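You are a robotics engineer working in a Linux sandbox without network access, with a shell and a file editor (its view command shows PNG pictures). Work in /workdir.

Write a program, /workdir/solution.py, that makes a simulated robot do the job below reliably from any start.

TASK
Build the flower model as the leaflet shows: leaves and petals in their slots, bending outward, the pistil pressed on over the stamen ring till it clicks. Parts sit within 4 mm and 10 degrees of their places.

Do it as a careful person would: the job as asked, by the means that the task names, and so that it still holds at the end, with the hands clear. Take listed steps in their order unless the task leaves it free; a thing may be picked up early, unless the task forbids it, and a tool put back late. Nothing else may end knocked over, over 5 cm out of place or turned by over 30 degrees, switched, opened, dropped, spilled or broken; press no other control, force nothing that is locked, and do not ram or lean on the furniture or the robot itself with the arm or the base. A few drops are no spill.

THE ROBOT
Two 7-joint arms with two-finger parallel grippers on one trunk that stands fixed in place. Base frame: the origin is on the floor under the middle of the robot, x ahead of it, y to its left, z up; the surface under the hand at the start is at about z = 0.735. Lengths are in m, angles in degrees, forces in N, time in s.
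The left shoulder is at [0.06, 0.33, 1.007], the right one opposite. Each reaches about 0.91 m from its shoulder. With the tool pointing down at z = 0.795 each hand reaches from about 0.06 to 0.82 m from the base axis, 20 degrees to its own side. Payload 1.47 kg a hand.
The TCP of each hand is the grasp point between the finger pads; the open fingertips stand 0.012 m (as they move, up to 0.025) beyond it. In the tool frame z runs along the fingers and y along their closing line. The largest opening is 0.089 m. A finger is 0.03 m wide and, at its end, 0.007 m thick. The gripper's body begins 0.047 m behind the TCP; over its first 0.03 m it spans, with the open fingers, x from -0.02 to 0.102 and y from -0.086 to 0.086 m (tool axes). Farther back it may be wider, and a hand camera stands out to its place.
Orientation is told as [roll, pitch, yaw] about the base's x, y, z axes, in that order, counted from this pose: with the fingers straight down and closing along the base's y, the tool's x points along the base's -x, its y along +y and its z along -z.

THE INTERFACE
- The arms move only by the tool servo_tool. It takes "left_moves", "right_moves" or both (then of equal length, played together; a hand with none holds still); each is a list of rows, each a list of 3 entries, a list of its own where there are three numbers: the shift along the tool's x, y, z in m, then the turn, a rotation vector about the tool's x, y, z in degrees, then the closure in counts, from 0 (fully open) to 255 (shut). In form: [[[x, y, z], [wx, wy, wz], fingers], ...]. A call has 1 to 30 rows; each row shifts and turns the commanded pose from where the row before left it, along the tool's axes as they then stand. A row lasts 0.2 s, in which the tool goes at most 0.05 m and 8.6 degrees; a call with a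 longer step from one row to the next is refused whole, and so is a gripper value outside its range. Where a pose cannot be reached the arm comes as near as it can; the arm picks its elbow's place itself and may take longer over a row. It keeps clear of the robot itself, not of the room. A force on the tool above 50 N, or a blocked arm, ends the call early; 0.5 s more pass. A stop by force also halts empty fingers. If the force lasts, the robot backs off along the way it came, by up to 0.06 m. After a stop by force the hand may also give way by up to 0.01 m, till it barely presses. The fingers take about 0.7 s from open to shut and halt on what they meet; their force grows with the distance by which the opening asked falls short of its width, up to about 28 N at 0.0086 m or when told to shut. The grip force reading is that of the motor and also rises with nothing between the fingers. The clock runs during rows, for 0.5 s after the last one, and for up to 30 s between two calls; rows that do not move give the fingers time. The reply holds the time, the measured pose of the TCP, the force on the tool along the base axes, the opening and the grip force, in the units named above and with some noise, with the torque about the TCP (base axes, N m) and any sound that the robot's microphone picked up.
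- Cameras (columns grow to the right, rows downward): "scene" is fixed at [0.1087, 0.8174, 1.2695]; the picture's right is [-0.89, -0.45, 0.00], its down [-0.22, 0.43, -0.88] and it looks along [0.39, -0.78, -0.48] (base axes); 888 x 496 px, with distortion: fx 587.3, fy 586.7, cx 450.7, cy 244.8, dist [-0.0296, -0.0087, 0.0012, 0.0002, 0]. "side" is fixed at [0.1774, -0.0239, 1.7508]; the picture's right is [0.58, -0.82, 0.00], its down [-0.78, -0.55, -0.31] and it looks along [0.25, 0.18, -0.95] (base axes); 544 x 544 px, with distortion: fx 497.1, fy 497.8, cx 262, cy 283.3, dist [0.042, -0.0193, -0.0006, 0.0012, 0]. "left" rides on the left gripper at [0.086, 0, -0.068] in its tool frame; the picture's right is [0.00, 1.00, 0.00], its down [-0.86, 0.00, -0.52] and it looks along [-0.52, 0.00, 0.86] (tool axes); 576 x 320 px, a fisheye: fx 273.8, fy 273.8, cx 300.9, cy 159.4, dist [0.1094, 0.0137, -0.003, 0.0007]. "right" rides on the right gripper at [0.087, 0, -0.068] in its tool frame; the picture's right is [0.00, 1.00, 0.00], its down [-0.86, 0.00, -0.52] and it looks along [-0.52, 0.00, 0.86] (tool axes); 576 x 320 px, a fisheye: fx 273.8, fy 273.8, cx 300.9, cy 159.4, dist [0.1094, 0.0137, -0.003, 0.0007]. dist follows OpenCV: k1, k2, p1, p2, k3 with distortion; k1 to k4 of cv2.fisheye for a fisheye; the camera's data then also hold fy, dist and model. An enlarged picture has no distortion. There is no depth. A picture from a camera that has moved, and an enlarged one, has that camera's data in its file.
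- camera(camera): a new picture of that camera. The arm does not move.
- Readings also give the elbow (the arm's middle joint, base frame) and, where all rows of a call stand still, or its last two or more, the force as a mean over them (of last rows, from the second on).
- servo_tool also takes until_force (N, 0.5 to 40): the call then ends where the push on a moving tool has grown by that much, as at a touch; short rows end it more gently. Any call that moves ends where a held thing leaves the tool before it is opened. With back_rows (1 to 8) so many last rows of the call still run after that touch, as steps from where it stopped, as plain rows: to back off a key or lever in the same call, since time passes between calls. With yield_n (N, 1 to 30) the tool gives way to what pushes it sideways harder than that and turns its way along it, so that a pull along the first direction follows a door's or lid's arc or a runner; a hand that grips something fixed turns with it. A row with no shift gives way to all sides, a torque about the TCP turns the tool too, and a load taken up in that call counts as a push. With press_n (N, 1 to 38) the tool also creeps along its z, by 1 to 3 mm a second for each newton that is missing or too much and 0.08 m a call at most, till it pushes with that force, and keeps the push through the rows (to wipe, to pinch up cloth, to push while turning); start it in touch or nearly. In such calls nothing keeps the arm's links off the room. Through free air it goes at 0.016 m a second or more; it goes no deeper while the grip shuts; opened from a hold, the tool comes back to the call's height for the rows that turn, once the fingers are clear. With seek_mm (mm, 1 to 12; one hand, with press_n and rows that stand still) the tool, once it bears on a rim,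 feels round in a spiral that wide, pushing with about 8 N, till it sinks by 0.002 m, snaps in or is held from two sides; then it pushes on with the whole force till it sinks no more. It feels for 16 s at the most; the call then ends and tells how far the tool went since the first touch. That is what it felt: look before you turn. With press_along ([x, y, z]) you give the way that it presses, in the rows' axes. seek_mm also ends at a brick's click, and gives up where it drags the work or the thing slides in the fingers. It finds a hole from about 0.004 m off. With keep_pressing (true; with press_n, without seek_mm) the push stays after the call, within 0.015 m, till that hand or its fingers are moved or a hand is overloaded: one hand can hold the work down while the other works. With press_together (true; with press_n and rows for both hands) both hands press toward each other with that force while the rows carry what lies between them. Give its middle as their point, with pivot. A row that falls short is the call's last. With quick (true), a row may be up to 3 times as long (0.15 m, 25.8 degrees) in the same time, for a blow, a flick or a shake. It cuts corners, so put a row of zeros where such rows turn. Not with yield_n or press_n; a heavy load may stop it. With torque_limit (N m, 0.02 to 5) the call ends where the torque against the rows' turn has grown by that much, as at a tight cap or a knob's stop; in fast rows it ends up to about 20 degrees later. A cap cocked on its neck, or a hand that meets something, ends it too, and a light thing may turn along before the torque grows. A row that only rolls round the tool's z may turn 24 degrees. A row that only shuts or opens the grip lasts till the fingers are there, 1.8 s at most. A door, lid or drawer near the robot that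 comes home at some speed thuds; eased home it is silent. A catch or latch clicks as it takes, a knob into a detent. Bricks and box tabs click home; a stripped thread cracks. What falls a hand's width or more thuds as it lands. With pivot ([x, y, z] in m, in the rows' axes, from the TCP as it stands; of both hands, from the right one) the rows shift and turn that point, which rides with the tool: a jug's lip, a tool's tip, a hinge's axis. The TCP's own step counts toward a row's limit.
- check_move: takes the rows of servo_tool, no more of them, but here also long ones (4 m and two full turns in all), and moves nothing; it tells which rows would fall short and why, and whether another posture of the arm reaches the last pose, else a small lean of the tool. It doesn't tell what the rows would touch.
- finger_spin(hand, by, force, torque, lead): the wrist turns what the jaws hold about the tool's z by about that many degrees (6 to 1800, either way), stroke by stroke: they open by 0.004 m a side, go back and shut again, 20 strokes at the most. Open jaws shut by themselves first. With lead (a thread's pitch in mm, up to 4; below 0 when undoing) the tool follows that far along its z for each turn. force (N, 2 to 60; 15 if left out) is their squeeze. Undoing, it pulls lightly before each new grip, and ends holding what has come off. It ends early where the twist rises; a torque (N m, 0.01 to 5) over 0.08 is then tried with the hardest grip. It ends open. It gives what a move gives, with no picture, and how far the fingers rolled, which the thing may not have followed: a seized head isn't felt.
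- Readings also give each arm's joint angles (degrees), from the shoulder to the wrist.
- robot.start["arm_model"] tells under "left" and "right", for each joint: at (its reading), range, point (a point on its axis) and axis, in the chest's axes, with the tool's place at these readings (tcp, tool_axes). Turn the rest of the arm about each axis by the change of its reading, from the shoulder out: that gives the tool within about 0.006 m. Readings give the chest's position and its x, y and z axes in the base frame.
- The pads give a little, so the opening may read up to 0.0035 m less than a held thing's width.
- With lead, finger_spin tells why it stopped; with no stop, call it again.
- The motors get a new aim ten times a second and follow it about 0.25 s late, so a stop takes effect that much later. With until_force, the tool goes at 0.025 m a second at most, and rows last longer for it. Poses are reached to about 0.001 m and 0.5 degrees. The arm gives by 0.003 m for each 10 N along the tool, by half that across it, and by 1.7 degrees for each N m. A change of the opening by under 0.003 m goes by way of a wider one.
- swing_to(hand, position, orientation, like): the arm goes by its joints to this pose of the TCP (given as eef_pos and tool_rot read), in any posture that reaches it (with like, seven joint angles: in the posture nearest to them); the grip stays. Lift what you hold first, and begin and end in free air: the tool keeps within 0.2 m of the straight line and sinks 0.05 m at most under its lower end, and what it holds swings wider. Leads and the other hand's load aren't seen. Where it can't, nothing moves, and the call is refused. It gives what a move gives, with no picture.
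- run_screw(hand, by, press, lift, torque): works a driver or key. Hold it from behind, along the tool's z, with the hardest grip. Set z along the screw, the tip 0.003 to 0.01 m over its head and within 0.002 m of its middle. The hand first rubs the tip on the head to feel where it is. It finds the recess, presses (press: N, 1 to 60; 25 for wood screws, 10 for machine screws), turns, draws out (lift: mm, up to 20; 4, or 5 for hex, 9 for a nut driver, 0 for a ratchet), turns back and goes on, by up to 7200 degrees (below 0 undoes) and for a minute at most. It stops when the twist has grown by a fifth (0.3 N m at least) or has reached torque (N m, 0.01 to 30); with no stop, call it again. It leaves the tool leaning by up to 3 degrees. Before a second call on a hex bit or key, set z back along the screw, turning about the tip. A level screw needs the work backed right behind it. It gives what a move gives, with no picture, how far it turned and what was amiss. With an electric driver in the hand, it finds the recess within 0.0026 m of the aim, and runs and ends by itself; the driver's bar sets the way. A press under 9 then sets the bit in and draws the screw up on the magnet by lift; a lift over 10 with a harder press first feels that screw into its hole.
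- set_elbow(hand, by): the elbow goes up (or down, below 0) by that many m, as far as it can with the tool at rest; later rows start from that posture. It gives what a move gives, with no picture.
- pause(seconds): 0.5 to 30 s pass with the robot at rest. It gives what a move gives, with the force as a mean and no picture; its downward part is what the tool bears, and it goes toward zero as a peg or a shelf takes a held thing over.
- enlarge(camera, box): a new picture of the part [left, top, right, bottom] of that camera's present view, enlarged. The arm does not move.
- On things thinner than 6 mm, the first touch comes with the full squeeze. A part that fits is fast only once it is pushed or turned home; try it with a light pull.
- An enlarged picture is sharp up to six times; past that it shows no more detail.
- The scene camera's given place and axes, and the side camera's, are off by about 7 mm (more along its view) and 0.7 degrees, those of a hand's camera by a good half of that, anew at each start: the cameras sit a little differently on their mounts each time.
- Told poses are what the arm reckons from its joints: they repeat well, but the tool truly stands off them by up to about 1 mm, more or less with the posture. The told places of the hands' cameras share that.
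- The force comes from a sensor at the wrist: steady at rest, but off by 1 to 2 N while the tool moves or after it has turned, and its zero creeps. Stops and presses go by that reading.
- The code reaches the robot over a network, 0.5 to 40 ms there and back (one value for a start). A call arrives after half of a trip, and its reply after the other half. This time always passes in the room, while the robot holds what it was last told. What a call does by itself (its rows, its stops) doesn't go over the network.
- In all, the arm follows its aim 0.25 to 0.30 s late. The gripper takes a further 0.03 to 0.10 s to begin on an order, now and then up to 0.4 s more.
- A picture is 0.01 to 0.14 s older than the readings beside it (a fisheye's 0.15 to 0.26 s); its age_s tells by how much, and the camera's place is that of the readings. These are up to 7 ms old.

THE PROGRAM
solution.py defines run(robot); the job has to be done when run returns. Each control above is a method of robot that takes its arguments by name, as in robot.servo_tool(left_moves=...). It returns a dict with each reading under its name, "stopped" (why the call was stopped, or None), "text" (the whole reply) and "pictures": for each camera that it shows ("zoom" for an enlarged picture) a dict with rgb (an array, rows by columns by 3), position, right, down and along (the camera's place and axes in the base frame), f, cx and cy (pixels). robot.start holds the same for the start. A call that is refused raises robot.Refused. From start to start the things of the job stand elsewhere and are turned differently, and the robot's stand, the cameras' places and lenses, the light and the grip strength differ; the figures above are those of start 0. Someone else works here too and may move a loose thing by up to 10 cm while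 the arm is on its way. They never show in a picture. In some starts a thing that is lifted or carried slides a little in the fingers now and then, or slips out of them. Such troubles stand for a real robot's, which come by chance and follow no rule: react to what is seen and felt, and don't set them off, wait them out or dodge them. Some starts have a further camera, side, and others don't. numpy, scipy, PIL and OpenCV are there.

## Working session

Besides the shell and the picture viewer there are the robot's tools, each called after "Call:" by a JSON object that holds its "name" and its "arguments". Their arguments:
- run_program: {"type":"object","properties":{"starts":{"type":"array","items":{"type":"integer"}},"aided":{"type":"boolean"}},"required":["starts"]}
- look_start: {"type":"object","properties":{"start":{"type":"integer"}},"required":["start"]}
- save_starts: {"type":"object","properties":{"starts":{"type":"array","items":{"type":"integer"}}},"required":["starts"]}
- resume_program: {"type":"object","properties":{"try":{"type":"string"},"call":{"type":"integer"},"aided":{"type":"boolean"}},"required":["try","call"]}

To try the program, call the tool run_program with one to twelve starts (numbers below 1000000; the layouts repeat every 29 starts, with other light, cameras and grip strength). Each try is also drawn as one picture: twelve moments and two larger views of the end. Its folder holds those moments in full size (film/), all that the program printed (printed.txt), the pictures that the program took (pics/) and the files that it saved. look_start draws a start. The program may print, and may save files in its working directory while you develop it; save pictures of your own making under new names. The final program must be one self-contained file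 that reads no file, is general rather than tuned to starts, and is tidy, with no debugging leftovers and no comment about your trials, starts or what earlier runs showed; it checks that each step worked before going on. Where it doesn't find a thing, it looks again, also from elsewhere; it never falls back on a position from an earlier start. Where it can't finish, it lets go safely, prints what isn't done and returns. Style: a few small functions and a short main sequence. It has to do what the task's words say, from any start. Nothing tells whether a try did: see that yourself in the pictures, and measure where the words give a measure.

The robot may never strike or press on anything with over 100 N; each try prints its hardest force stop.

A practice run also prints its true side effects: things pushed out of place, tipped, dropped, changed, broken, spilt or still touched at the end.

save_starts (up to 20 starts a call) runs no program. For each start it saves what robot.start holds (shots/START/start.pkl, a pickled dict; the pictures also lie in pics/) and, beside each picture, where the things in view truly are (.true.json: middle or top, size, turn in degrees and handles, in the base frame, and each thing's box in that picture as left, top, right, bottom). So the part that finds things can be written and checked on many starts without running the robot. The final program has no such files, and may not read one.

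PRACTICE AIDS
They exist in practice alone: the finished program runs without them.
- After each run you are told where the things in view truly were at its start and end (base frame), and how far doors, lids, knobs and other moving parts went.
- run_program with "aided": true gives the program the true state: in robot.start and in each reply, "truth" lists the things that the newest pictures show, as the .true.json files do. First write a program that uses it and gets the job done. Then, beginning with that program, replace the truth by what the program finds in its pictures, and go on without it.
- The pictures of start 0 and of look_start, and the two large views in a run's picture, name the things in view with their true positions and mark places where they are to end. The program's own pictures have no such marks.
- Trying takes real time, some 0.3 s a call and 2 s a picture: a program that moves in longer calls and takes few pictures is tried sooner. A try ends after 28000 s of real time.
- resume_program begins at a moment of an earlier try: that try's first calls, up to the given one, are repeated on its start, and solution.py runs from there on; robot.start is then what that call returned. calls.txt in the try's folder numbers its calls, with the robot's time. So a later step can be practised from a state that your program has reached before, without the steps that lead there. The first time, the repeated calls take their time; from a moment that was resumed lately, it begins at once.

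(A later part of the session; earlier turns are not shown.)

Call:
{"name": "run_program", "arguments": {"starts": [378,379,380,381,382,383,384,385,386,387,388,389], "aided": false}}

```text
start 378: the program ran to its end; ended at 1261 s after 673 calls; force stops 0; side effects: none; picture: runs/022_start378/film.png
truly, at the start (base frame, m): flower stand middle [0.47, -0.086, 0.802], turned 112.0 degrees; green leaf middle [0.697, 0.156, 0.744], turned 138.0 degrees; green leaf middle [0.469, 0.079, 0.744], turned -83.0 degrees; stamen ring middle [0.633, 0.242, 0.764], turned 82.0 degrees; pink petal middle [0.815, -0.313, 0.737], turned -43.0 degrees; pink petal middle [0.677, -0.163, 0.737], turned 76.0 degrees; pink petal middle [0.467, -0.331, 0.741], turned 76.0 degrees; pink petal middle [0.608, -0.243, 0.741], turned 142.0 degrees; pink petal middle [0.655, 0.019, 0.737], turned -166.0 degrees; pistil middle [0.591, -0.165, 0.768], turned -137.0 degrees; leaf board middle [0.595, 0.18, 0.747], turned -90.0 degrees; petal board middle [0.578, -0.321, 0.745], turned -86.0 degrees
truly, at the end (base frame, m): flower stand middle [0.494, -0.047, 0.802], turned 180.0 degrees; green leaf middle [0.422, -0.047, 0.793], turned 180.0 degrees; green leaf middle [0.565, -0.048, 0.793], turned 0.0 degrees; stamen ring middle [0.494, -0.047, 0.874], turned -180.0 degrees; pink petal middle [0.445, -0.064, 0.88], turned -162.0 degrees; pink petal middle [0.494, -0.099, 0.88], turned -90.0 degrees; pink petal middle [0.542, -0.065, 0.88], turned -18.0 degrees; pink petal middle [0.465, -0.005, 0.88], turned 126.0 degrees; pink petal middle [0.526, -0.007, 0.88], turned 54.0 degrees; pistil middle [0.494, -0.047, 0.892], turned -109.0 degrees; petal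 board middle [0.577, -0.322, 0.745], turned -86.0 degrees; folded blue t-shirt middle [0.576, -0.617, 0.766], turned -89.0 degrees; folded green t-shirt middle [0.579, -0.613, 0.745], turned -91.0 degrees
Setback: the leaf does not lie as it seemed to
The flower is built.

start 379: the program ran to its end; ended at 1130 s after 599 calls; force stops 0; side effects: none; picture: runs/022_start379/film.png
truly, at the start (base frame, m): flower stand middle [0.64, -0.074, 0.802], turned 10.0 degrees; green leaf middle [0.753, -0.02, 0.74], turned 148.0 degrees; green leaf middle [0.635, 0.122, 0.742], turned -77.0 degrees; stamen ring middle [0.622, 0.187, 0.764], turned -108.0 degrees; pink petal middle [0.493, -0.119, 0.737], turned 105.0 degrees; pink petal middle [0.682, -0.38, 0.745], turned 58.0 degrees; pink petal middle [0.575, -0.314, 0.745], turned -108.0 degrees; pink petal middle [0.788, -0.112, 0.737], turned 65.0 degrees; pink petal middle [0.552, -0.213, 0.738], turned 6.0 degrees; pistil middle [0.754, 0.094, 0.768], turned 65.0 degrees; leaf board middle [0.645, 0.18, 0.747], turned -90.0 degrees; petal board middle [0.62, -0.317, 0.745], turned -112.0 degrees
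truly, at the end (base frame, m): flower stand middle [0.472, 0.035, 0.802], turned -1.0 degrees; green leaf middle [0.401, 0.037, 0.793], turned 179.0 degrees; green leaf middle [0.544, 0.034, 0.793], turned -1.0 degrees; stamen ring middle [0.473, 0.035, 0.874], turned -91.0 degrees; pink petal middle [0.44, -0.005, 0.88], turned -127.0 degrees; pink petal middle [0.424, 0.052, 0.88], turned 161.0 degrees; pink petal middle [0.521, 0.052, 0.88], turned 17.0 degrees; pink petal middle [0.502, -0.007, 0.88], turned -55.0 degrees; pink petal middle [0.473, 0.087, 0.88], turned 89.0 degrees; pistil middle [0.472, 0.035, 0.892], turned 4.0 degrees; petal board middle [0.618, -0.316, 0.745], turned -112.0 degrees
Setback: stopped in row 15 (left hand): the held thing left the tool
Setback: the stamen ring is not where it was
The flower is built.

start 380: the program ran to its end; ended at 958 s after 533 calls; force stops 0; side effects: none; picture: runs/022_start380/film.png
truly, at the start (base frame, m): flower stand middle [0.621, -0.025, 0.802], turned 154.0 degrees; green leaf middle [0.821, -0.103, 0.74], turned -46.0 degrees; green leaf middle [0.49, 0.291, 0.74], turned -35.0 degrees; stamen ring middle [0.565, 0.152, 0.756], turned -121.0 degrees; pink petal middle [0.539, -0.172, 0.737], turned 117.0 degrees; pink petal middle [0.776, -0.348, 0.745], turned -118.0 degrees; pink petal middle [0.818, 0.031, 0.737], turned 152.0 degrees; pink petal middle [0.62, -0.308, 0.745], turned 18.0 degrees; pink petal middle [0.681, -0.184, 0.737], turned -19.0 degrees; pistil middle [0.728, 0.244, 0.776], turned 103.0 degrees; leaf board middle [0.695, 0.18, 0.747], turned -90.0 degrees
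truly, at the end (base frame, m): flower stand middle [0.475, 0.014, 0.802], turned 180.0 degrees; green leaf middle [0.403, 0.015, 0.793], turned 180.0 degrees; green leaf middle [0.546, 0.013, 0.793], turned 0.0 degrees; stamen ring middle [0.475, 0.014, 0.874], turned -135.0 degrees; pink petal middle [0.524, -0.002, 0.88], turned -18.0 degrees; pink petal middle [0.505, 0.056, 0.88], turned 54.0 degrees; pink petal middle [0.475, -0.037, 0.88], turned -90.0 degrees; pink petal middle [0.445, 0.056, 0.88], turned 126.0 degrees; pink petal middle [0.426, -0.001, 0.88], turned -162.0 degrees; pistil middle [0.475, 0.014, 0.892], turned -95.0 degrees
Setback: the stamen ring does not lie as it seemed to
The flower is built.

start 381: the program ran to its end; ended at 1322 s after 721 calls; force stops 0; side effects: none; picture: runs/022_start381/film.png
truly, at the start (base frame, m): flower stand middle [0.696, -0.061, 0.802], turned 88.0 degrees; green leaf middle [0.742, -0.212, 0.74], turned 107.0 degrees; green leaf middle [0.682, 0.087, 0.745], turned 76.0 degrees; stamen ring middle [0.491, 0.068, 0.756], turned 132.0 degrees; pink petal middle [0.836, -0.375, 0.737], turned -83.0 degrees; pink petal middle [0.461, -0.102, 0.737], turned -134.0 degrees; pink petal middle [0.645, -0.237, 0.741], turned -144.0 degrees; pink petal middle [0.661, -0.466, 0.737], turned -163.0 degrees; pink petal middle [0.573, -0.174, 0.737], turned 68.0 degrees; pistil middle [0.536, -0.006, 0.768], turned -59.0 degrees; leaf board middle [0.634, 0.147, 0.747], turned -73.0 degrees; petal board middle [0.645, -0.352, 0.745], turned -89.0 degrees
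truly, at the end (base frame, m): flower stand middle [0.454, 0.058, 0.802], turned 0.0 degrees; green leaf middle [0.525, 0.058, 0.793], turned 0.0 degrees; green leaf middle [0.382, 0.058, 0.793], turned 180.0 degrees; stamen ring middle [0.454, 0.058, 0.874], turned 180.0 degrees; pink petal middle [0.484, 0.017, 0.88], turned -54.0 degrees; pink petal middle [0.453, 0.11, 0.88], turned 90.0 degrees; pink petal middle [0.503, 0.075, 0.88], turned 18.0 degrees; pink petal middle [0.423, 0.017, 0.88], turned -126.0 degrees; pink petal middle [0.405, 0.075, 0.88], turned 162.0 degrees; pistil middle [0.454, 0.058, 0.892], turned -144.0 degrees; petal board middle [0.645, -0.352, 0.745], turned -89.0 degrees
The flower is built.

start 382: the program ran to its end; ended at 1105 s after 601 calls; force stops 0; side effects: none; picture: runs/022_start382/film.png
truly, at the start (base frame, m): flower stand middle [0.681, 0.038, 0.802], turned 174.0 degrees; green leaf middle [0.55, -0.068, 0.74], turned -44.0 degrees; green leaf middle [0.716, 0.288, 0.741], turned 1.0 degrees; stamen ring middle [0.795, 0.187, 0.756], turned -68.0 degrees; pink petal middle [0.519, 0.138, 0.737], turned 137.0 degrees; pink petal middle [0.522, -0.274, 0.737], turned 102.0 degrees; pink petal middle [0.542, -0.153, 0.741], turned 139.0 degrees; pink petal middle [0.672, -0.299, 0.741], turned -94.0 degrees; pink petal middle [0.795, -0.075, 0.737], turned 163.0 degrees; pistil middle [0.648, 0.37, 0.768], turned 7.0 degrees; petal board middle [0.645, -0.2, 0.745], turned -90.0 degrees
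truly, at the end (base frame, m): flower stand middle [0.475, -0.007, 0.802], turned 180.0 degrees; green leaf middle [0.546, -0.007, 0.793], turned 0.0 degrees; green leaf middle [0.403, -0.006, 0.793], turned 180.0 degrees; stamen ring middle [0.475, -0.007, 0.874], turned -46.0 degrees; pink petal middle [0.524, -0.023, 0.88], turned -18.0 degrees; pink petal middle [0.445, 0.036, 0.88], turned 126.0 degrees; pink petal middle [0.426, -0.023, 0.88], turned -162.0 degrees; pink petal middle [0.475, -0.058, 0.88], turned -90.0 degrees; pink petal middle [0.507, 0.034, 0.88], turned 54.0 degrees; pistil middle [0.475, -0.007, 0.892], turned -84.0 degrees; folded blue t-shirt middle [0.626, -0.517, 0.766], turned -89.0 degrees; folded green t-shirt middle [0.629, -0.513, 0.745], turned -91.0 degrees; leaf board middle [0.637, 0.283, 0.747], turned -90.0 degrees
Setback: the petal does not lie as it seemed to
The flower is built.

start 383: the program ran to its end; ended at 969 s after 544 calls; force stops 0; side effects: none; picture: runs/022_start383/film.png
truly, at the start (base frame, m): flower stand middle [0.671, 0.027, 0.802], turned -90.0 degrees; green leaf middle [0.495, 0.083, 0.74], turned -109.0 degrees; green leaf middle [0.575, 0.241, 0.74], turned 86.0 degrees; stamen ring middle [0.678, 0.372, 0.764], turned -52.0 degrees; pink petal middle [0.38, 0.166, 0.737], turned 62.0 degrees; pink petal middle [0.506, -0.223, 0.741], turned -133.0 degrees; pink petal middle [0.62, 0.139, 0.737], turned -51.0 degrees; pink petal middle [0.661, -0.225, 0.741], turned 121.0 degrees; pink petal middle [0.547, -0.113, 0.745], turned 23.0 degrees; pistil middle [0.509, 0.015, 0.768], turned -22.0 degrees; leaf board middle [0.604, 0.342, 0.747], turned -99.0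 degrees; petal board middle [0.595, -0.15, 0.745], turned -90.0 degrees
truly, at the end (base frame, m): flower stand middle [0.411, -0.026, 0.802], turned 0.0 degrees; green leaf middle [0.482, -0.026, 0.793], turned 0.0 degrees; green leaf middle [0.339, -0.026, 0.793], turned 180.0 degrees; stamen ring middle [0.411, -0.026, 0.874], turned 90.0 degrees; pink petal middle [0.361, -0.012, 0.88], turned 162.0 degrees; pink petal middle [0.38, -0.067, 0.88], turned -126.0 degrees; pink petal middle [0.46, -0.01, 0.88], turned 18.0 degrees; pink petal middle [0.41, 0.026, 0.88], turned 90.0 degrees; pink petal middle [0.439, -0.069, 0.88], turned -54.0 degrees; pistil middle [0.411, -0.026, 0.892], turned -105.0 degrees; folded blue t-shirt middle [0.576, -0.467, 0.766], turned -89.0 degrees; folded green t-shirt middle [0.578, -0.463, 0.745], turned -91.0 degrees; leaf board middle [0.604, 0.342, 0.747], turned -99.0 degrees
The flower is built.

start 384: the program ran to its end; ended at 1304 s after 709 calls; force stops 0; side effects: none; picture: runs/022_start384/film.png
truly, at the start (base frame, m): flower stand middle [0.542, 0.096, 0.802], turned -112.0 degrees; green leaf middle [0.689, 0.194, 0.74], turned 60.0 degrees; green leaf middle [0.561, 0.484, 0.74], turned 51.0 degrees; stamen ring middle [0.569, 0.358, 0.764], turned 104.0 degrees; pink petal middle [0.506, -0.092, 0.746], turned 104.0 degrees; pink petal middle [0.514, -0.185, 0.746], turned 124.0 degrees; pink petal middle [0.502, -0.012, 0.737], turned 56.0 degrees; pink petal middle [0.613, -0.045, 0.737], turned -19.0 degrees; pink petal middle [0.692, -0.083, 0.739], turned -99.0 degrees; pistil middle [0.478, 0.217, 0.768], turned -138.0 degrees; petal board middle [0.588,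 -0.163, 0.745], turned -91.0 degrees; leaf board middle [0.59, 0.328, 0.747], turned -90.0 degrees
truly, at the end (base frame, m): flower stand middle [0.453, 0.055, 0.802], turned 180.0 degrees; green leaf middle [0.525, 0.054, 0.793], turned 0.0 degrees; green leaf middle [0.381, 0.056, 0.793], turned 180.0 degrees; stamen ring middle [0.453, 0.055, 0.874], turned 89.0 degrees; pink petal middle [0.483, 0.097, 0.88], turned 54.0 degrees; pink petal middle [0.453, 0.003, 0.88], turned -90.0 degrees; pink petal middle [0.502, 0.039, 0.88], turned -18.0 degrees; pink petal middle [0.425, 0.098, 0.88], turned 126.0 degrees; pink petal middle [0.404, 0.039, 0.88], turned -162.0 degrees; pistil middle [0.453, 0.055, 0.892], turned 62.0 degrees; folded blue t-shirt middle [0.576, -0.467, 0.766], turned -89.0 degrees; folded green t-shirt middle [0.578, -0.463, 0.745], turned -91.0 degrees; leaf board middle [0.59, 0.328, 0.747], turned -90.0 degrees
Setback: the fingers missed the petal
The flower is built.

start 385: the program ran to its end; ended at 1065 s after 598 calls; force stops 0; side effects: none; picture: runs/022_start385/film.png
truly, at the start (base frame, m): flower stand middle [0.444, 0.005, 0.802], turned 90.0 degrees; green leaf middle [0.463, -0.12, 0.74], turned 119.0 degrees; green leaf middle [0.701, 0.247, 0.74], turned -108.0 degrees; stamen ring middle [0.676, 0.054, 0.756], turned -46.0 degrees; pink petal middle [0.602, 0.04, 0.737], turned -12.0 degrees; pink petal middle [0.62, -0.174, 0.737], turned -160.0 degrees; pink petal middle [0.679, -0.097, 0.737], turned -59.0 degrees; pink petal middle [0.691, -0.393, 0.741], turned -74.0 degrees; pink petal middle [0.752, -0.171, 0.737], turned -153.0 degrees; pistil middle [0.755, -0.032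, 0.768], turned -85.0 degrees; leaf board middle [0.6, 0.185, 0.747], turned -86.0 degrees
truly, at the end (base frame, m): flower stand middle [0.432, 0.035, 0.802], turned 0.0 degrees; green leaf middle [0.504, 0.035, 0.793], turned 0.0 degrees; green leaf middle [0.36, 0.034, 0.793], turned -180.0 degrees; stamen ring middle [0.432, 0.034, 0.874], turned 0.0 degrees; pink petal middle [0.48, 0.052, 0.88], turned 18.0 degrees; pink petal middle [0.4, -0.006, 0.88], turned -126.0 degrees; pink petal middle [0.383, 0.05, 0.88], turned 162.0 degrees; pink petal middle [0.462, -0.007, 0.88], turned -54.0 degrees; pink petal middle [0.432, 0.086, 0.88], turned 90.0 degrees; pistil middle [0.432, 0.035, 0.892], turned -89.0 degrees; petal board middle [0.609, -0.322, 0.745], turned -89.0 degrees; folded blue t-shirt middle [0.576, -0.617, 0.766], turned -89.0 degrees
Setback: the fingers missed the leaf
Setback: the fingers missed the stamen ring
The flower is built.

start 386: the program ran to its end; ended at 1285 s after 683 calls; force stops 0; side effects: none; picture: runs/022_start386/film.png
truly, at the start (base frame, m): flower stand middle [0.667, 0.113, 0.802], turned 64.0 degrees; green leaf middle [0.529, 0.255, 0.74], turned -53.0 degrees; green leaf middle [0.696, 0.245, 0.74], turned -176.0 degrees; stamen ring middle [0.624, 0.381, 0.764], turned -100.0 degrees; pink petal middle [0.856, -0.02, 0.737], turned 37.0 degrees; pink petal middle [0.542, -0.161, 0.745], turned 170.0 degrees; pink petal middle [0.507, 0.097, 0.737], turned -138.0 degrees; pink petal middle [0.393, 0.004, 0.737], turned 138.0 degrees; pink petal middle [0.634, -0.184, 0.741], turned 147.0 degrees; pistil middle [0.602, 0.237, 0.768], turned 10.0 degrees; petal board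 middle [0.587, -0.098, 0.745], turned -86.0 degrees; folded blue t-shirt middle [0.575, -0.417, 0.766], turned -89.0 degrees; folded green t-shirt middle [0.578, -0.413, 0.745], turned -91.0 degrees
truly, at the end (base frame, m): flower stand middle [0.515, 0.079, 0.802], turned 1.0 degrees; green leaf middle [0.444, 0.077, 0.793], turned -179.0 degrees; green leaf middle [0.587, 0.081, 0.793], turned 1.0 degrees; stamen ring middle [0.516, 0.079, 0.874], turned 2.0 degrees; pink petal middle [0.547, 0.038, 0.88], turned -53.0 degrees; pink petal middle [0.484, 0.037, 0.88], turned -125.0 degrees; pink petal middle [0.513, 0.13, 0.88], turned 91.0 degrees; pink petal middle [0.564, 0.097, 0.88], turned 19.0 degrees; pink petal middle [0.466, 0.094, 0.88], turned 163.0 degrees; pistil middle [0.515, 0.079, 0.892], turned -75.0 degrees; folded blue t-shirt middle [0.575, -0.417, 0.766], turned -89.0 degrees; leaf board middle [0.588, 0.407, 0.747], turned -81.0 degrees; folded green t-shirt middle [0.578, -0.413, 0.745], turned -91.0 degrees
Setback: stopped in row 11 (right hand): the held thing left the tool
Setback: the petal is not in the fingers as it should be
Setback: stopped in row 11 (right hand): the held thing left the tool
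The flower is built.

start 387: the program ran to its end; ended at 1001 s after 569 calls; force stops 0; side effects: none; picture: runs/022_start387/film.png
truly, at the start (base frame, m): flower stand middle [0.627, -0.066, 0.802], turned -25.0 degrees; green leaf middle [0.795, 0.063, 0.74], turned -2.0 degrees; green leaf middle [0.575, 0.233, 0.745], turned 178.0 degrees; stamen ring middle [0.779, 0.139, 0.756], turned 50.0 degrees; pink petal middle [0.679, -0.199, 0.737], turned 49.0 degrees; pink petal middle [0.757, -0.159, 0.737], turned 123.0 degrees; pink petal middle [0.693, -0.31, 0.745], turned 117.0 degrees; pink petal middle [0.555, -0.321, 0.741], turned 14.0 degrees; pink petal middle [0.743, -0.484, 0.737], turned -98.0 degrees; pistil middle [0.537, -0.212, 0.768], turned -147.0 degrees; leaf board middle [0.633, 0.132, 0.747], turned -94.0 degrees; petal board middle [0.645, -0.35, 0.745], turned -90.0 degrees
truly, at the end (base frame, m): flower stand middle [0.494, -0.028, 0.802], turned 0.0 degrees; green leaf middle [0.422, -0.028, 0.793], turned 180.0 degrees; green leaf middle [0.566, -0.028, 0.793], turned 0.0 degrees; stamen ring middle [0.494, -0.028, 0.874], turned 45.0 degrees; pink petal middle [0.445, -0.012, 0.88], turned 162.0 degrees; pink petal middle [0.462, -0.068, 0.88], turned -126.0 degrees; pink petal middle [0.494, 0.024, 0.88], turned 90.0 degrees; pink petal middle [0.524, -0.07, 0.88], turned -54.0 degrees; pink petal middle [0.543, -0.012, 0.88], turned 18.0 degrees; pistil middle [0.494, -0.028, 0.892], turned -167.0 degrees; petal board middle [0.645, -0.35, 0.745], turned -90.0 degrees
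Setback: the fingers missed the stand
The flower is built.

start 388: the program ran to its end; ended at 1232 s after 674 calls; force stops 0; side effects: none; picture: runs/022_start388/film.png
truly, at the start (base frame, m): flower stand middle [0.626, -0.079, 0.802], turned -91.0 degrees; green leaf middle [0.623, 0.036, 0.74], turned -160.0 degrees; green leaf middle [0.751, 0.213, 0.74], turned -31.0 degrees; stamen ring middle [0.448, 0.199, 0.756], turned 36.0 degrees; pink petal middle [0.63, -0.377, 0.743], turned 7.0 degrees; pink petal middle [0.594, -0.459, 0.737], turned -69.0 degrees; pink petal middle [0.697, -0.349, 0.741], turned -23.0 degrees; pink petal middle [0.617, -0.157, 0.749], turned 86.0 degrees; pink petal middle [0.514, -0.159, 0.737], turned 21.0 degrees; pistil middle [0.563, 0.035, 0.768], turned -19.0 degrees; leaf board middle [0.595, 0.18, 0.747], turned -90.0 degrees; petal board middle [0.595, -0.3, 0.745], turned -90.0 degrees; folded blue t-shirt middle [0.576, -0.617, 0.766], turned -89.0 degrees; folded green t-shirt middle [0.579, -0.613, 0.745], turned -91.0 degrees; flower leaflet middle [0.851, -0.084, 0.868], turned -94.0 degrees
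truly, at the end (base frame, m): flower stand middle [0.41, -0.005, 0.802], turned -180.0 degrees; green leaf middle [0.339, -0.005, 0.793], turned -180.0 degrees; green leaf middle [0.482, -0.004, 0.793], turned 0.0 degrees; stamen ring middle [0.41, -0.005, 0.874], turned 135.0 degrees; pink petal middle [0.362, -0.022, 0.88], turned -162.0 degrees; pink petal middle [0.38, 0.037, 0.88], turned 126.0 degrees; pink petal middle [0.459, -0.02, 0.88], turned -18.0 degrees; pink petal middle [0.412, -0.056, 0.88], turned -90.0 degrees; pink petal middle [0.442, 0.036, 0.88], turned 54.0 degrees; pistil middle [0.41, -0.005, 0.892], turned -126.0 degrees; petal board middle [0.595, -0.3, 0.745], turned -90.0 degrees; folded blue t-shirt middle [0.576, -0.617, 0.766], turned -89.0 degrees
Setback: the fingers missed the stamen ring
The flower is built.

start 389: the program ran to its end; ended at 981 s after 547 calls; force stops 0; side effects: none; picture: runs/022_start389/film.png
truly, at the start (base frame, m): flower stand middle [0.656, -0.03, 0.802], turned -82.0 degrees; green leaf middle [0.513, 0.225, 0.744], turned -171.0 degrees; green leaf middle [0.587, 0.171, 0.742], turned 92.0 degrees; stamen ring middle [0.563, 0.333, 0.756], turned 159.0 degrees; pink petal middle [0.707, -0.334, 0.745], turned -158.0 degrees; pink petal middle [0.644, -0.187, 0.745], turned 100.0 degrees; pink petal middle [0.763, 0.056, 0.737], turned -147.0 degrees; pink petal middle [0.721, -0.241, 0.745], turned 178.0 degrees; pink petal middle [0.48, -0.014, 0.737], turned -168.0 degrees; pistil middle [0.68, 0.092, 0.768], turned 14.0 degrees; leaf board middle [0.645, 0.23, 0.747], turned -90.0 degrees; petal board middle [0.662, -0.264, 0.745], turned -89.0 degrees
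truly, at the end (base frame, m): flower stand middle [0.472, -0.006, 0.802], turned 1.0 degrees; green leaf middle [0.4, -0.007, 0.793], turned -179.0 degrees; green leaf middle [0.544, -0.005, 0.793], turned 1.0 degrees; stamen ring middle [0.472, -0.006, 0.874], turned -180.0 degrees; pink petal middle [0.422, 0.008, 0.88], turned 163.0 degrees; pink petal middle [0.503, -0.048, 0.88], turned -53.0 degrees; pink petal middle [0.469, 0.045, 0.88], turned 91.0 degrees; pink petal middle [0.521, 0.01, 0.88], turned 19.0 degrees; pink petal middle [0.442, -0.049, 0.88], turned -125.0 degrees; pistil middle [0.472, -0.006, 0.892], turned -95.0 degrees; folded blue t-shirt middle [0.626, -0.567, 0.766], turned -89.0 degrees
The flower is built.
```

```bash
cd /workdir && cat > /tmp/chk.py <<'E'
import numpy as np
D={
378:([.494,-.047,180],[(.422,-.047,180),(.565,-.048,0)],[(.445,-.064,-162),(.494,-.099,-90),(.542,-.065,-18),(.465,-.005,126),(.526,-.007,54)]),
379:([.472,.035,-1],[(.401,.037,179),(.544,.034,-1)],[(.44,-.005,-127),(.424,.052,161),(.521,.052,17),(.502,-.007,-55),(.473,.087,89)]),
380:([.475,.014,180],[(.403,.015,180),(.546,.013,0)],[(.524,-.002,-18),(.505,.056,54),(.475,-.037,-90),(.445,.056,126),(.426,-.001,-162)]),
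381:([.454,.058,0],[(.525,.058,0),(.382,.058,180)],[(.484,.017,-54),(.453,.11,90),(.503,.075,18),(.423,.017,-126),(.405,.075,162)]),
382:([.475,-.007,180],[(.546,-.007,0),(.403,-.006,180)],[(.524,-.023,-18),(.445,.036,126),(.426,-.023,-162),(.475,-.058,-90),(.507,.034,54)]),
383:([.411,-.026,0],[(.482,-.026,0),(.339,-.026,180)],[(.361,-.012,162),(.38,-.067,-126),(.46,-.01,18),(.41,.026,90),(.439,-.069,-54)]),
384:([.453,.055,180],[(.525,.054,0),(.381,.056,180)],[(.483,.097,54),(.453,.003,-90),(.502,.039,-18),(.425,.098,126),(.404,.039,-162)]),
385:([.432,.035,0],[(.504,.035,0),(.36,.034,-180)],[(.48,.052,18),(.4,-.006,-126),(.383,.05,162),(.462,-.007,-54),(.432,.086,90)]),
386:([.515,.079,1],[(.444,.077,-179),(.587,.081,1)],[(.547,.038,-53),(.484,.037,-125),(.513,.13,91),(.564,.097,19),(.466,.094,163)]),
387:([.494,-.028,0],[(.422,-.028,180),(.566,-.028,0)],[(.445,-.012,162),(.462,-.068,-126),(.494,.024,90),(.524,-.07,-54),(.543,-.012,18)]),
388:([.41,-.005,-180],[(.339,-.005,-180),(.482,-.004,0)],[(.362,-.022,-162),(.38,.037,126),(.459,-.02,-18),(.412,-.056,-90),(.442,.036,54)]),
389:([.472,-.006,1],[(.4,-.007,-179),(.544,-.005,1)],[(.422,.008,163),(.503,-.048,-53),(.469,.045,91),(.521,.01,19),(.442,-.049,-125)]),
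}
for s,(st,L,P) in D.items():
    e=lambda p,r:1000*np.hypot(p[0]-st[0]-r*np.cos(np.radians(p[2])),p[1]-st[1]-r*np.sin(np.radians(p[2])))
    print(s,"leaf max %.1f mm"%max(e(p,.0717) for p in L),"petal max %.1f mm"%max(e(p,.0517) for p in P),sorted((p[2]-st[2])%360 for p in P),sorted((p[2]-st[2])%360 for p in L))
E
python /tmp/chk.py; for d in runs/022_start3*; do echo $d clicks=$(grep -ci click $d/calls.txt) thuds=$(grep -ci thud $d/calls.txt) left=$(grep -ci "left the tool" $d/calls.txt); done; head -5 runs/022_start386/calls.txt | cut -c1-250; for d in runs/021_start3*; do echo == $d; cat $d/printed.txt; done
```

```text
378 leaf max 1.2 mm petal max 2.4 mm [18, 90, 162, 234, 306] [0, 180]
379 leaf max 1.0 mm petal max 1.9 mm [18, 90, 162, 234, 306] [0, 180]
380 leaf max 1.2 mm petal max 1.0 mm [18, 90, 162, 234, 306] [0, 180]
381 leaf max 0.7 mm petal max 1.0 mm [18, 90, 162, 234, 306] [0, 180]
382 leaf max 1.0 mm petal max 1.8 mm [18, 90, 162, 234, 306] [0, 180]
383 leaf max 0.7 mm petal max 2.7 mm [18, 90, 162, 234, 306] [0, 180]
384 leaf max 1.0 mm petal max 2.7 mm [18, 90, 162, 234, 306] [0, 180]
385 leaf max 1.0 mm petal max 1.8 mm [18, 90, 162, 234, 306] [0, 180]
386 leaf max 1.0 mm petal max 1.4 mm [18, 90, 162, 234, 306] [0, 180]
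387 leaf max 0.3 mm petal max 2.4 mm [18, 90, 162, 234, 306] [0, 180]
388 leaf max 1.0 mm petal max 2.1 mm [18, 90, 162, 234, 306] [0, 180]
389 leaf max 0.4 mm petal max 2.2 mm [18, 90, 162, 234, 306] [0, 180]
runs/022_start378 clicks=0 thuds=0 left=0
runs/022_start379 clicks=0 thuds=0 left=0
runs/022_start380 clicks=0 thuds=0 left=0
runs/022_start381 clicks=0 thuds=0 left=0
runs/022_start382 clicks=0 thuds=0 left=0
runs/022_start383 clicks=0 thuds=0 left=0
runs/022_start384 clicks=0 thuds=0 left=0
runs/022_start385 clicks=0 thuds=0 left=0
runs/022_start386 clicks=0 thuds=0 left=0
runs/022_start387 clicks=0 thuds=0 left=0
runs/022_start388 clicks=0 thuds=0 left=0
runs/022_start389 clicks=0 thuds=0 left=0
1 4.2 s swing_to
2 8.1 s swing_to
3 8.2 s enlarge
4 8.2 s enlarge
5 9.9 s pause
== runs/021_start366
The flower is built.
== runs/021_start367
Setback: stopped in row 13 (left hand): the held thing left the tool
Setback: stopped in row 19 (left hand): the held thing left the tool
The flower is built.
== runs/021_start368
Setback: stopped in row 10 (right hand): the held thing left the tool
The flower is built.
== runs/021_start369
The flower is built.
== runs/021_start370
The flower is built.
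== runs/021_start371
Setback: stopped in row 13 (left hand): the held thing left the tool
The flower is built.
== runs/021_start372
Setback: the leaf does not lie as it seemed to
Setback: the petal slipped out
Setback: the petal does not go in
Setback: the petal does not go in
Setback: stopped in row 20 (right hand): the held thing left the tool
Setback: stopped in row 12 (right hand): the held thing left the tool
The flower is built.
== runs/021_start373
The flower is built.
== runs/021_start374
The flower is built.
== runs/021_start375
Setback: the fingers missed the petal
The flower is built.
== runs/021_start376
Setback: stopped in row 12 (right hand): the held thing left the tool
Setback: stopped in row 10 (left hand): the held thing left the tool
Setback: stopped in row 11 (left hand): the held thing left the tool
The flower is built.
== runs/021_start377
The flower is built.
```

View /workdir/runs/022_start386/film.png

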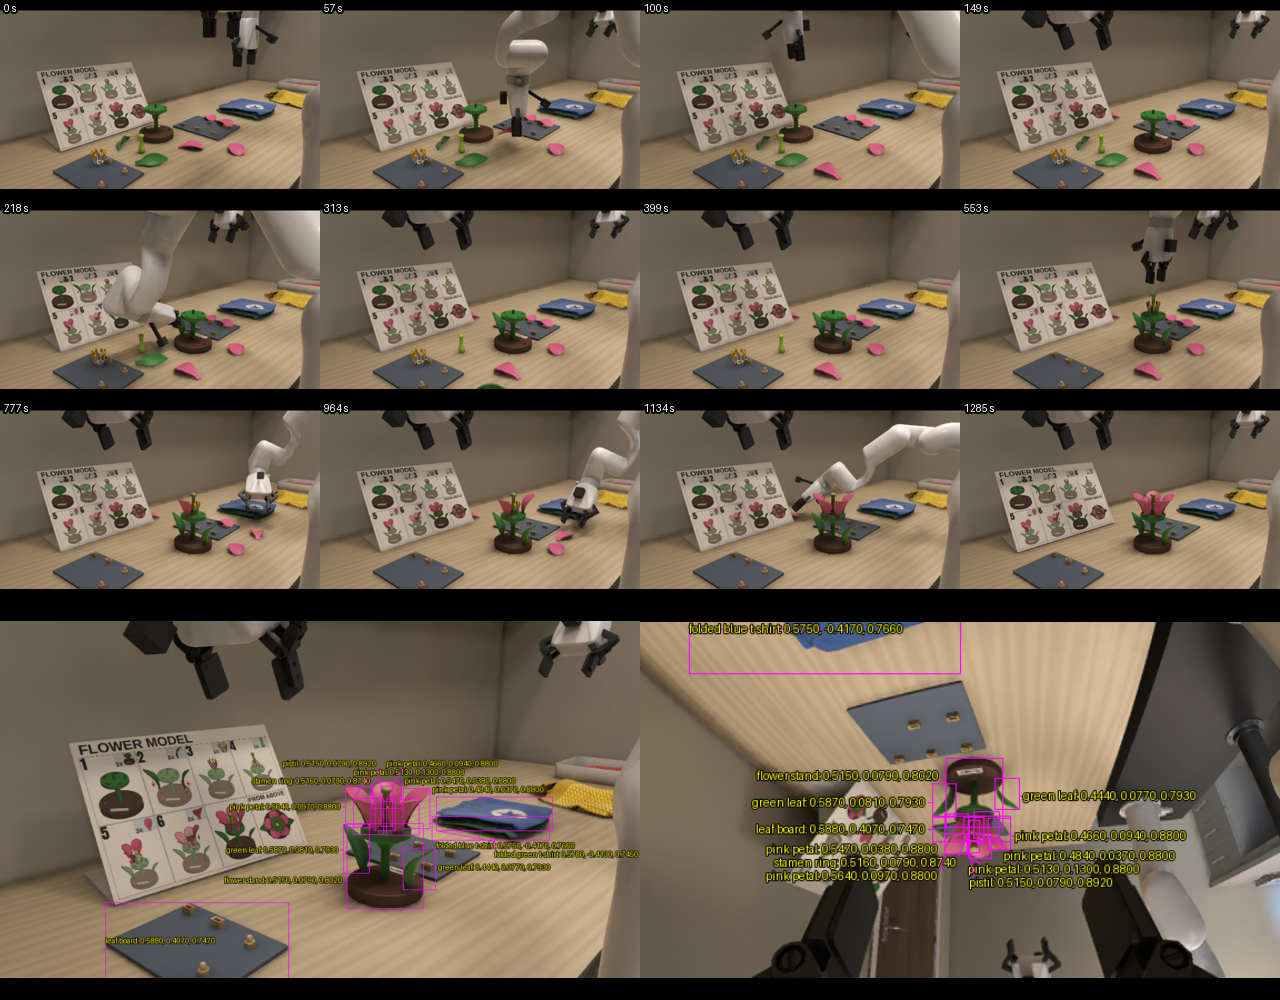

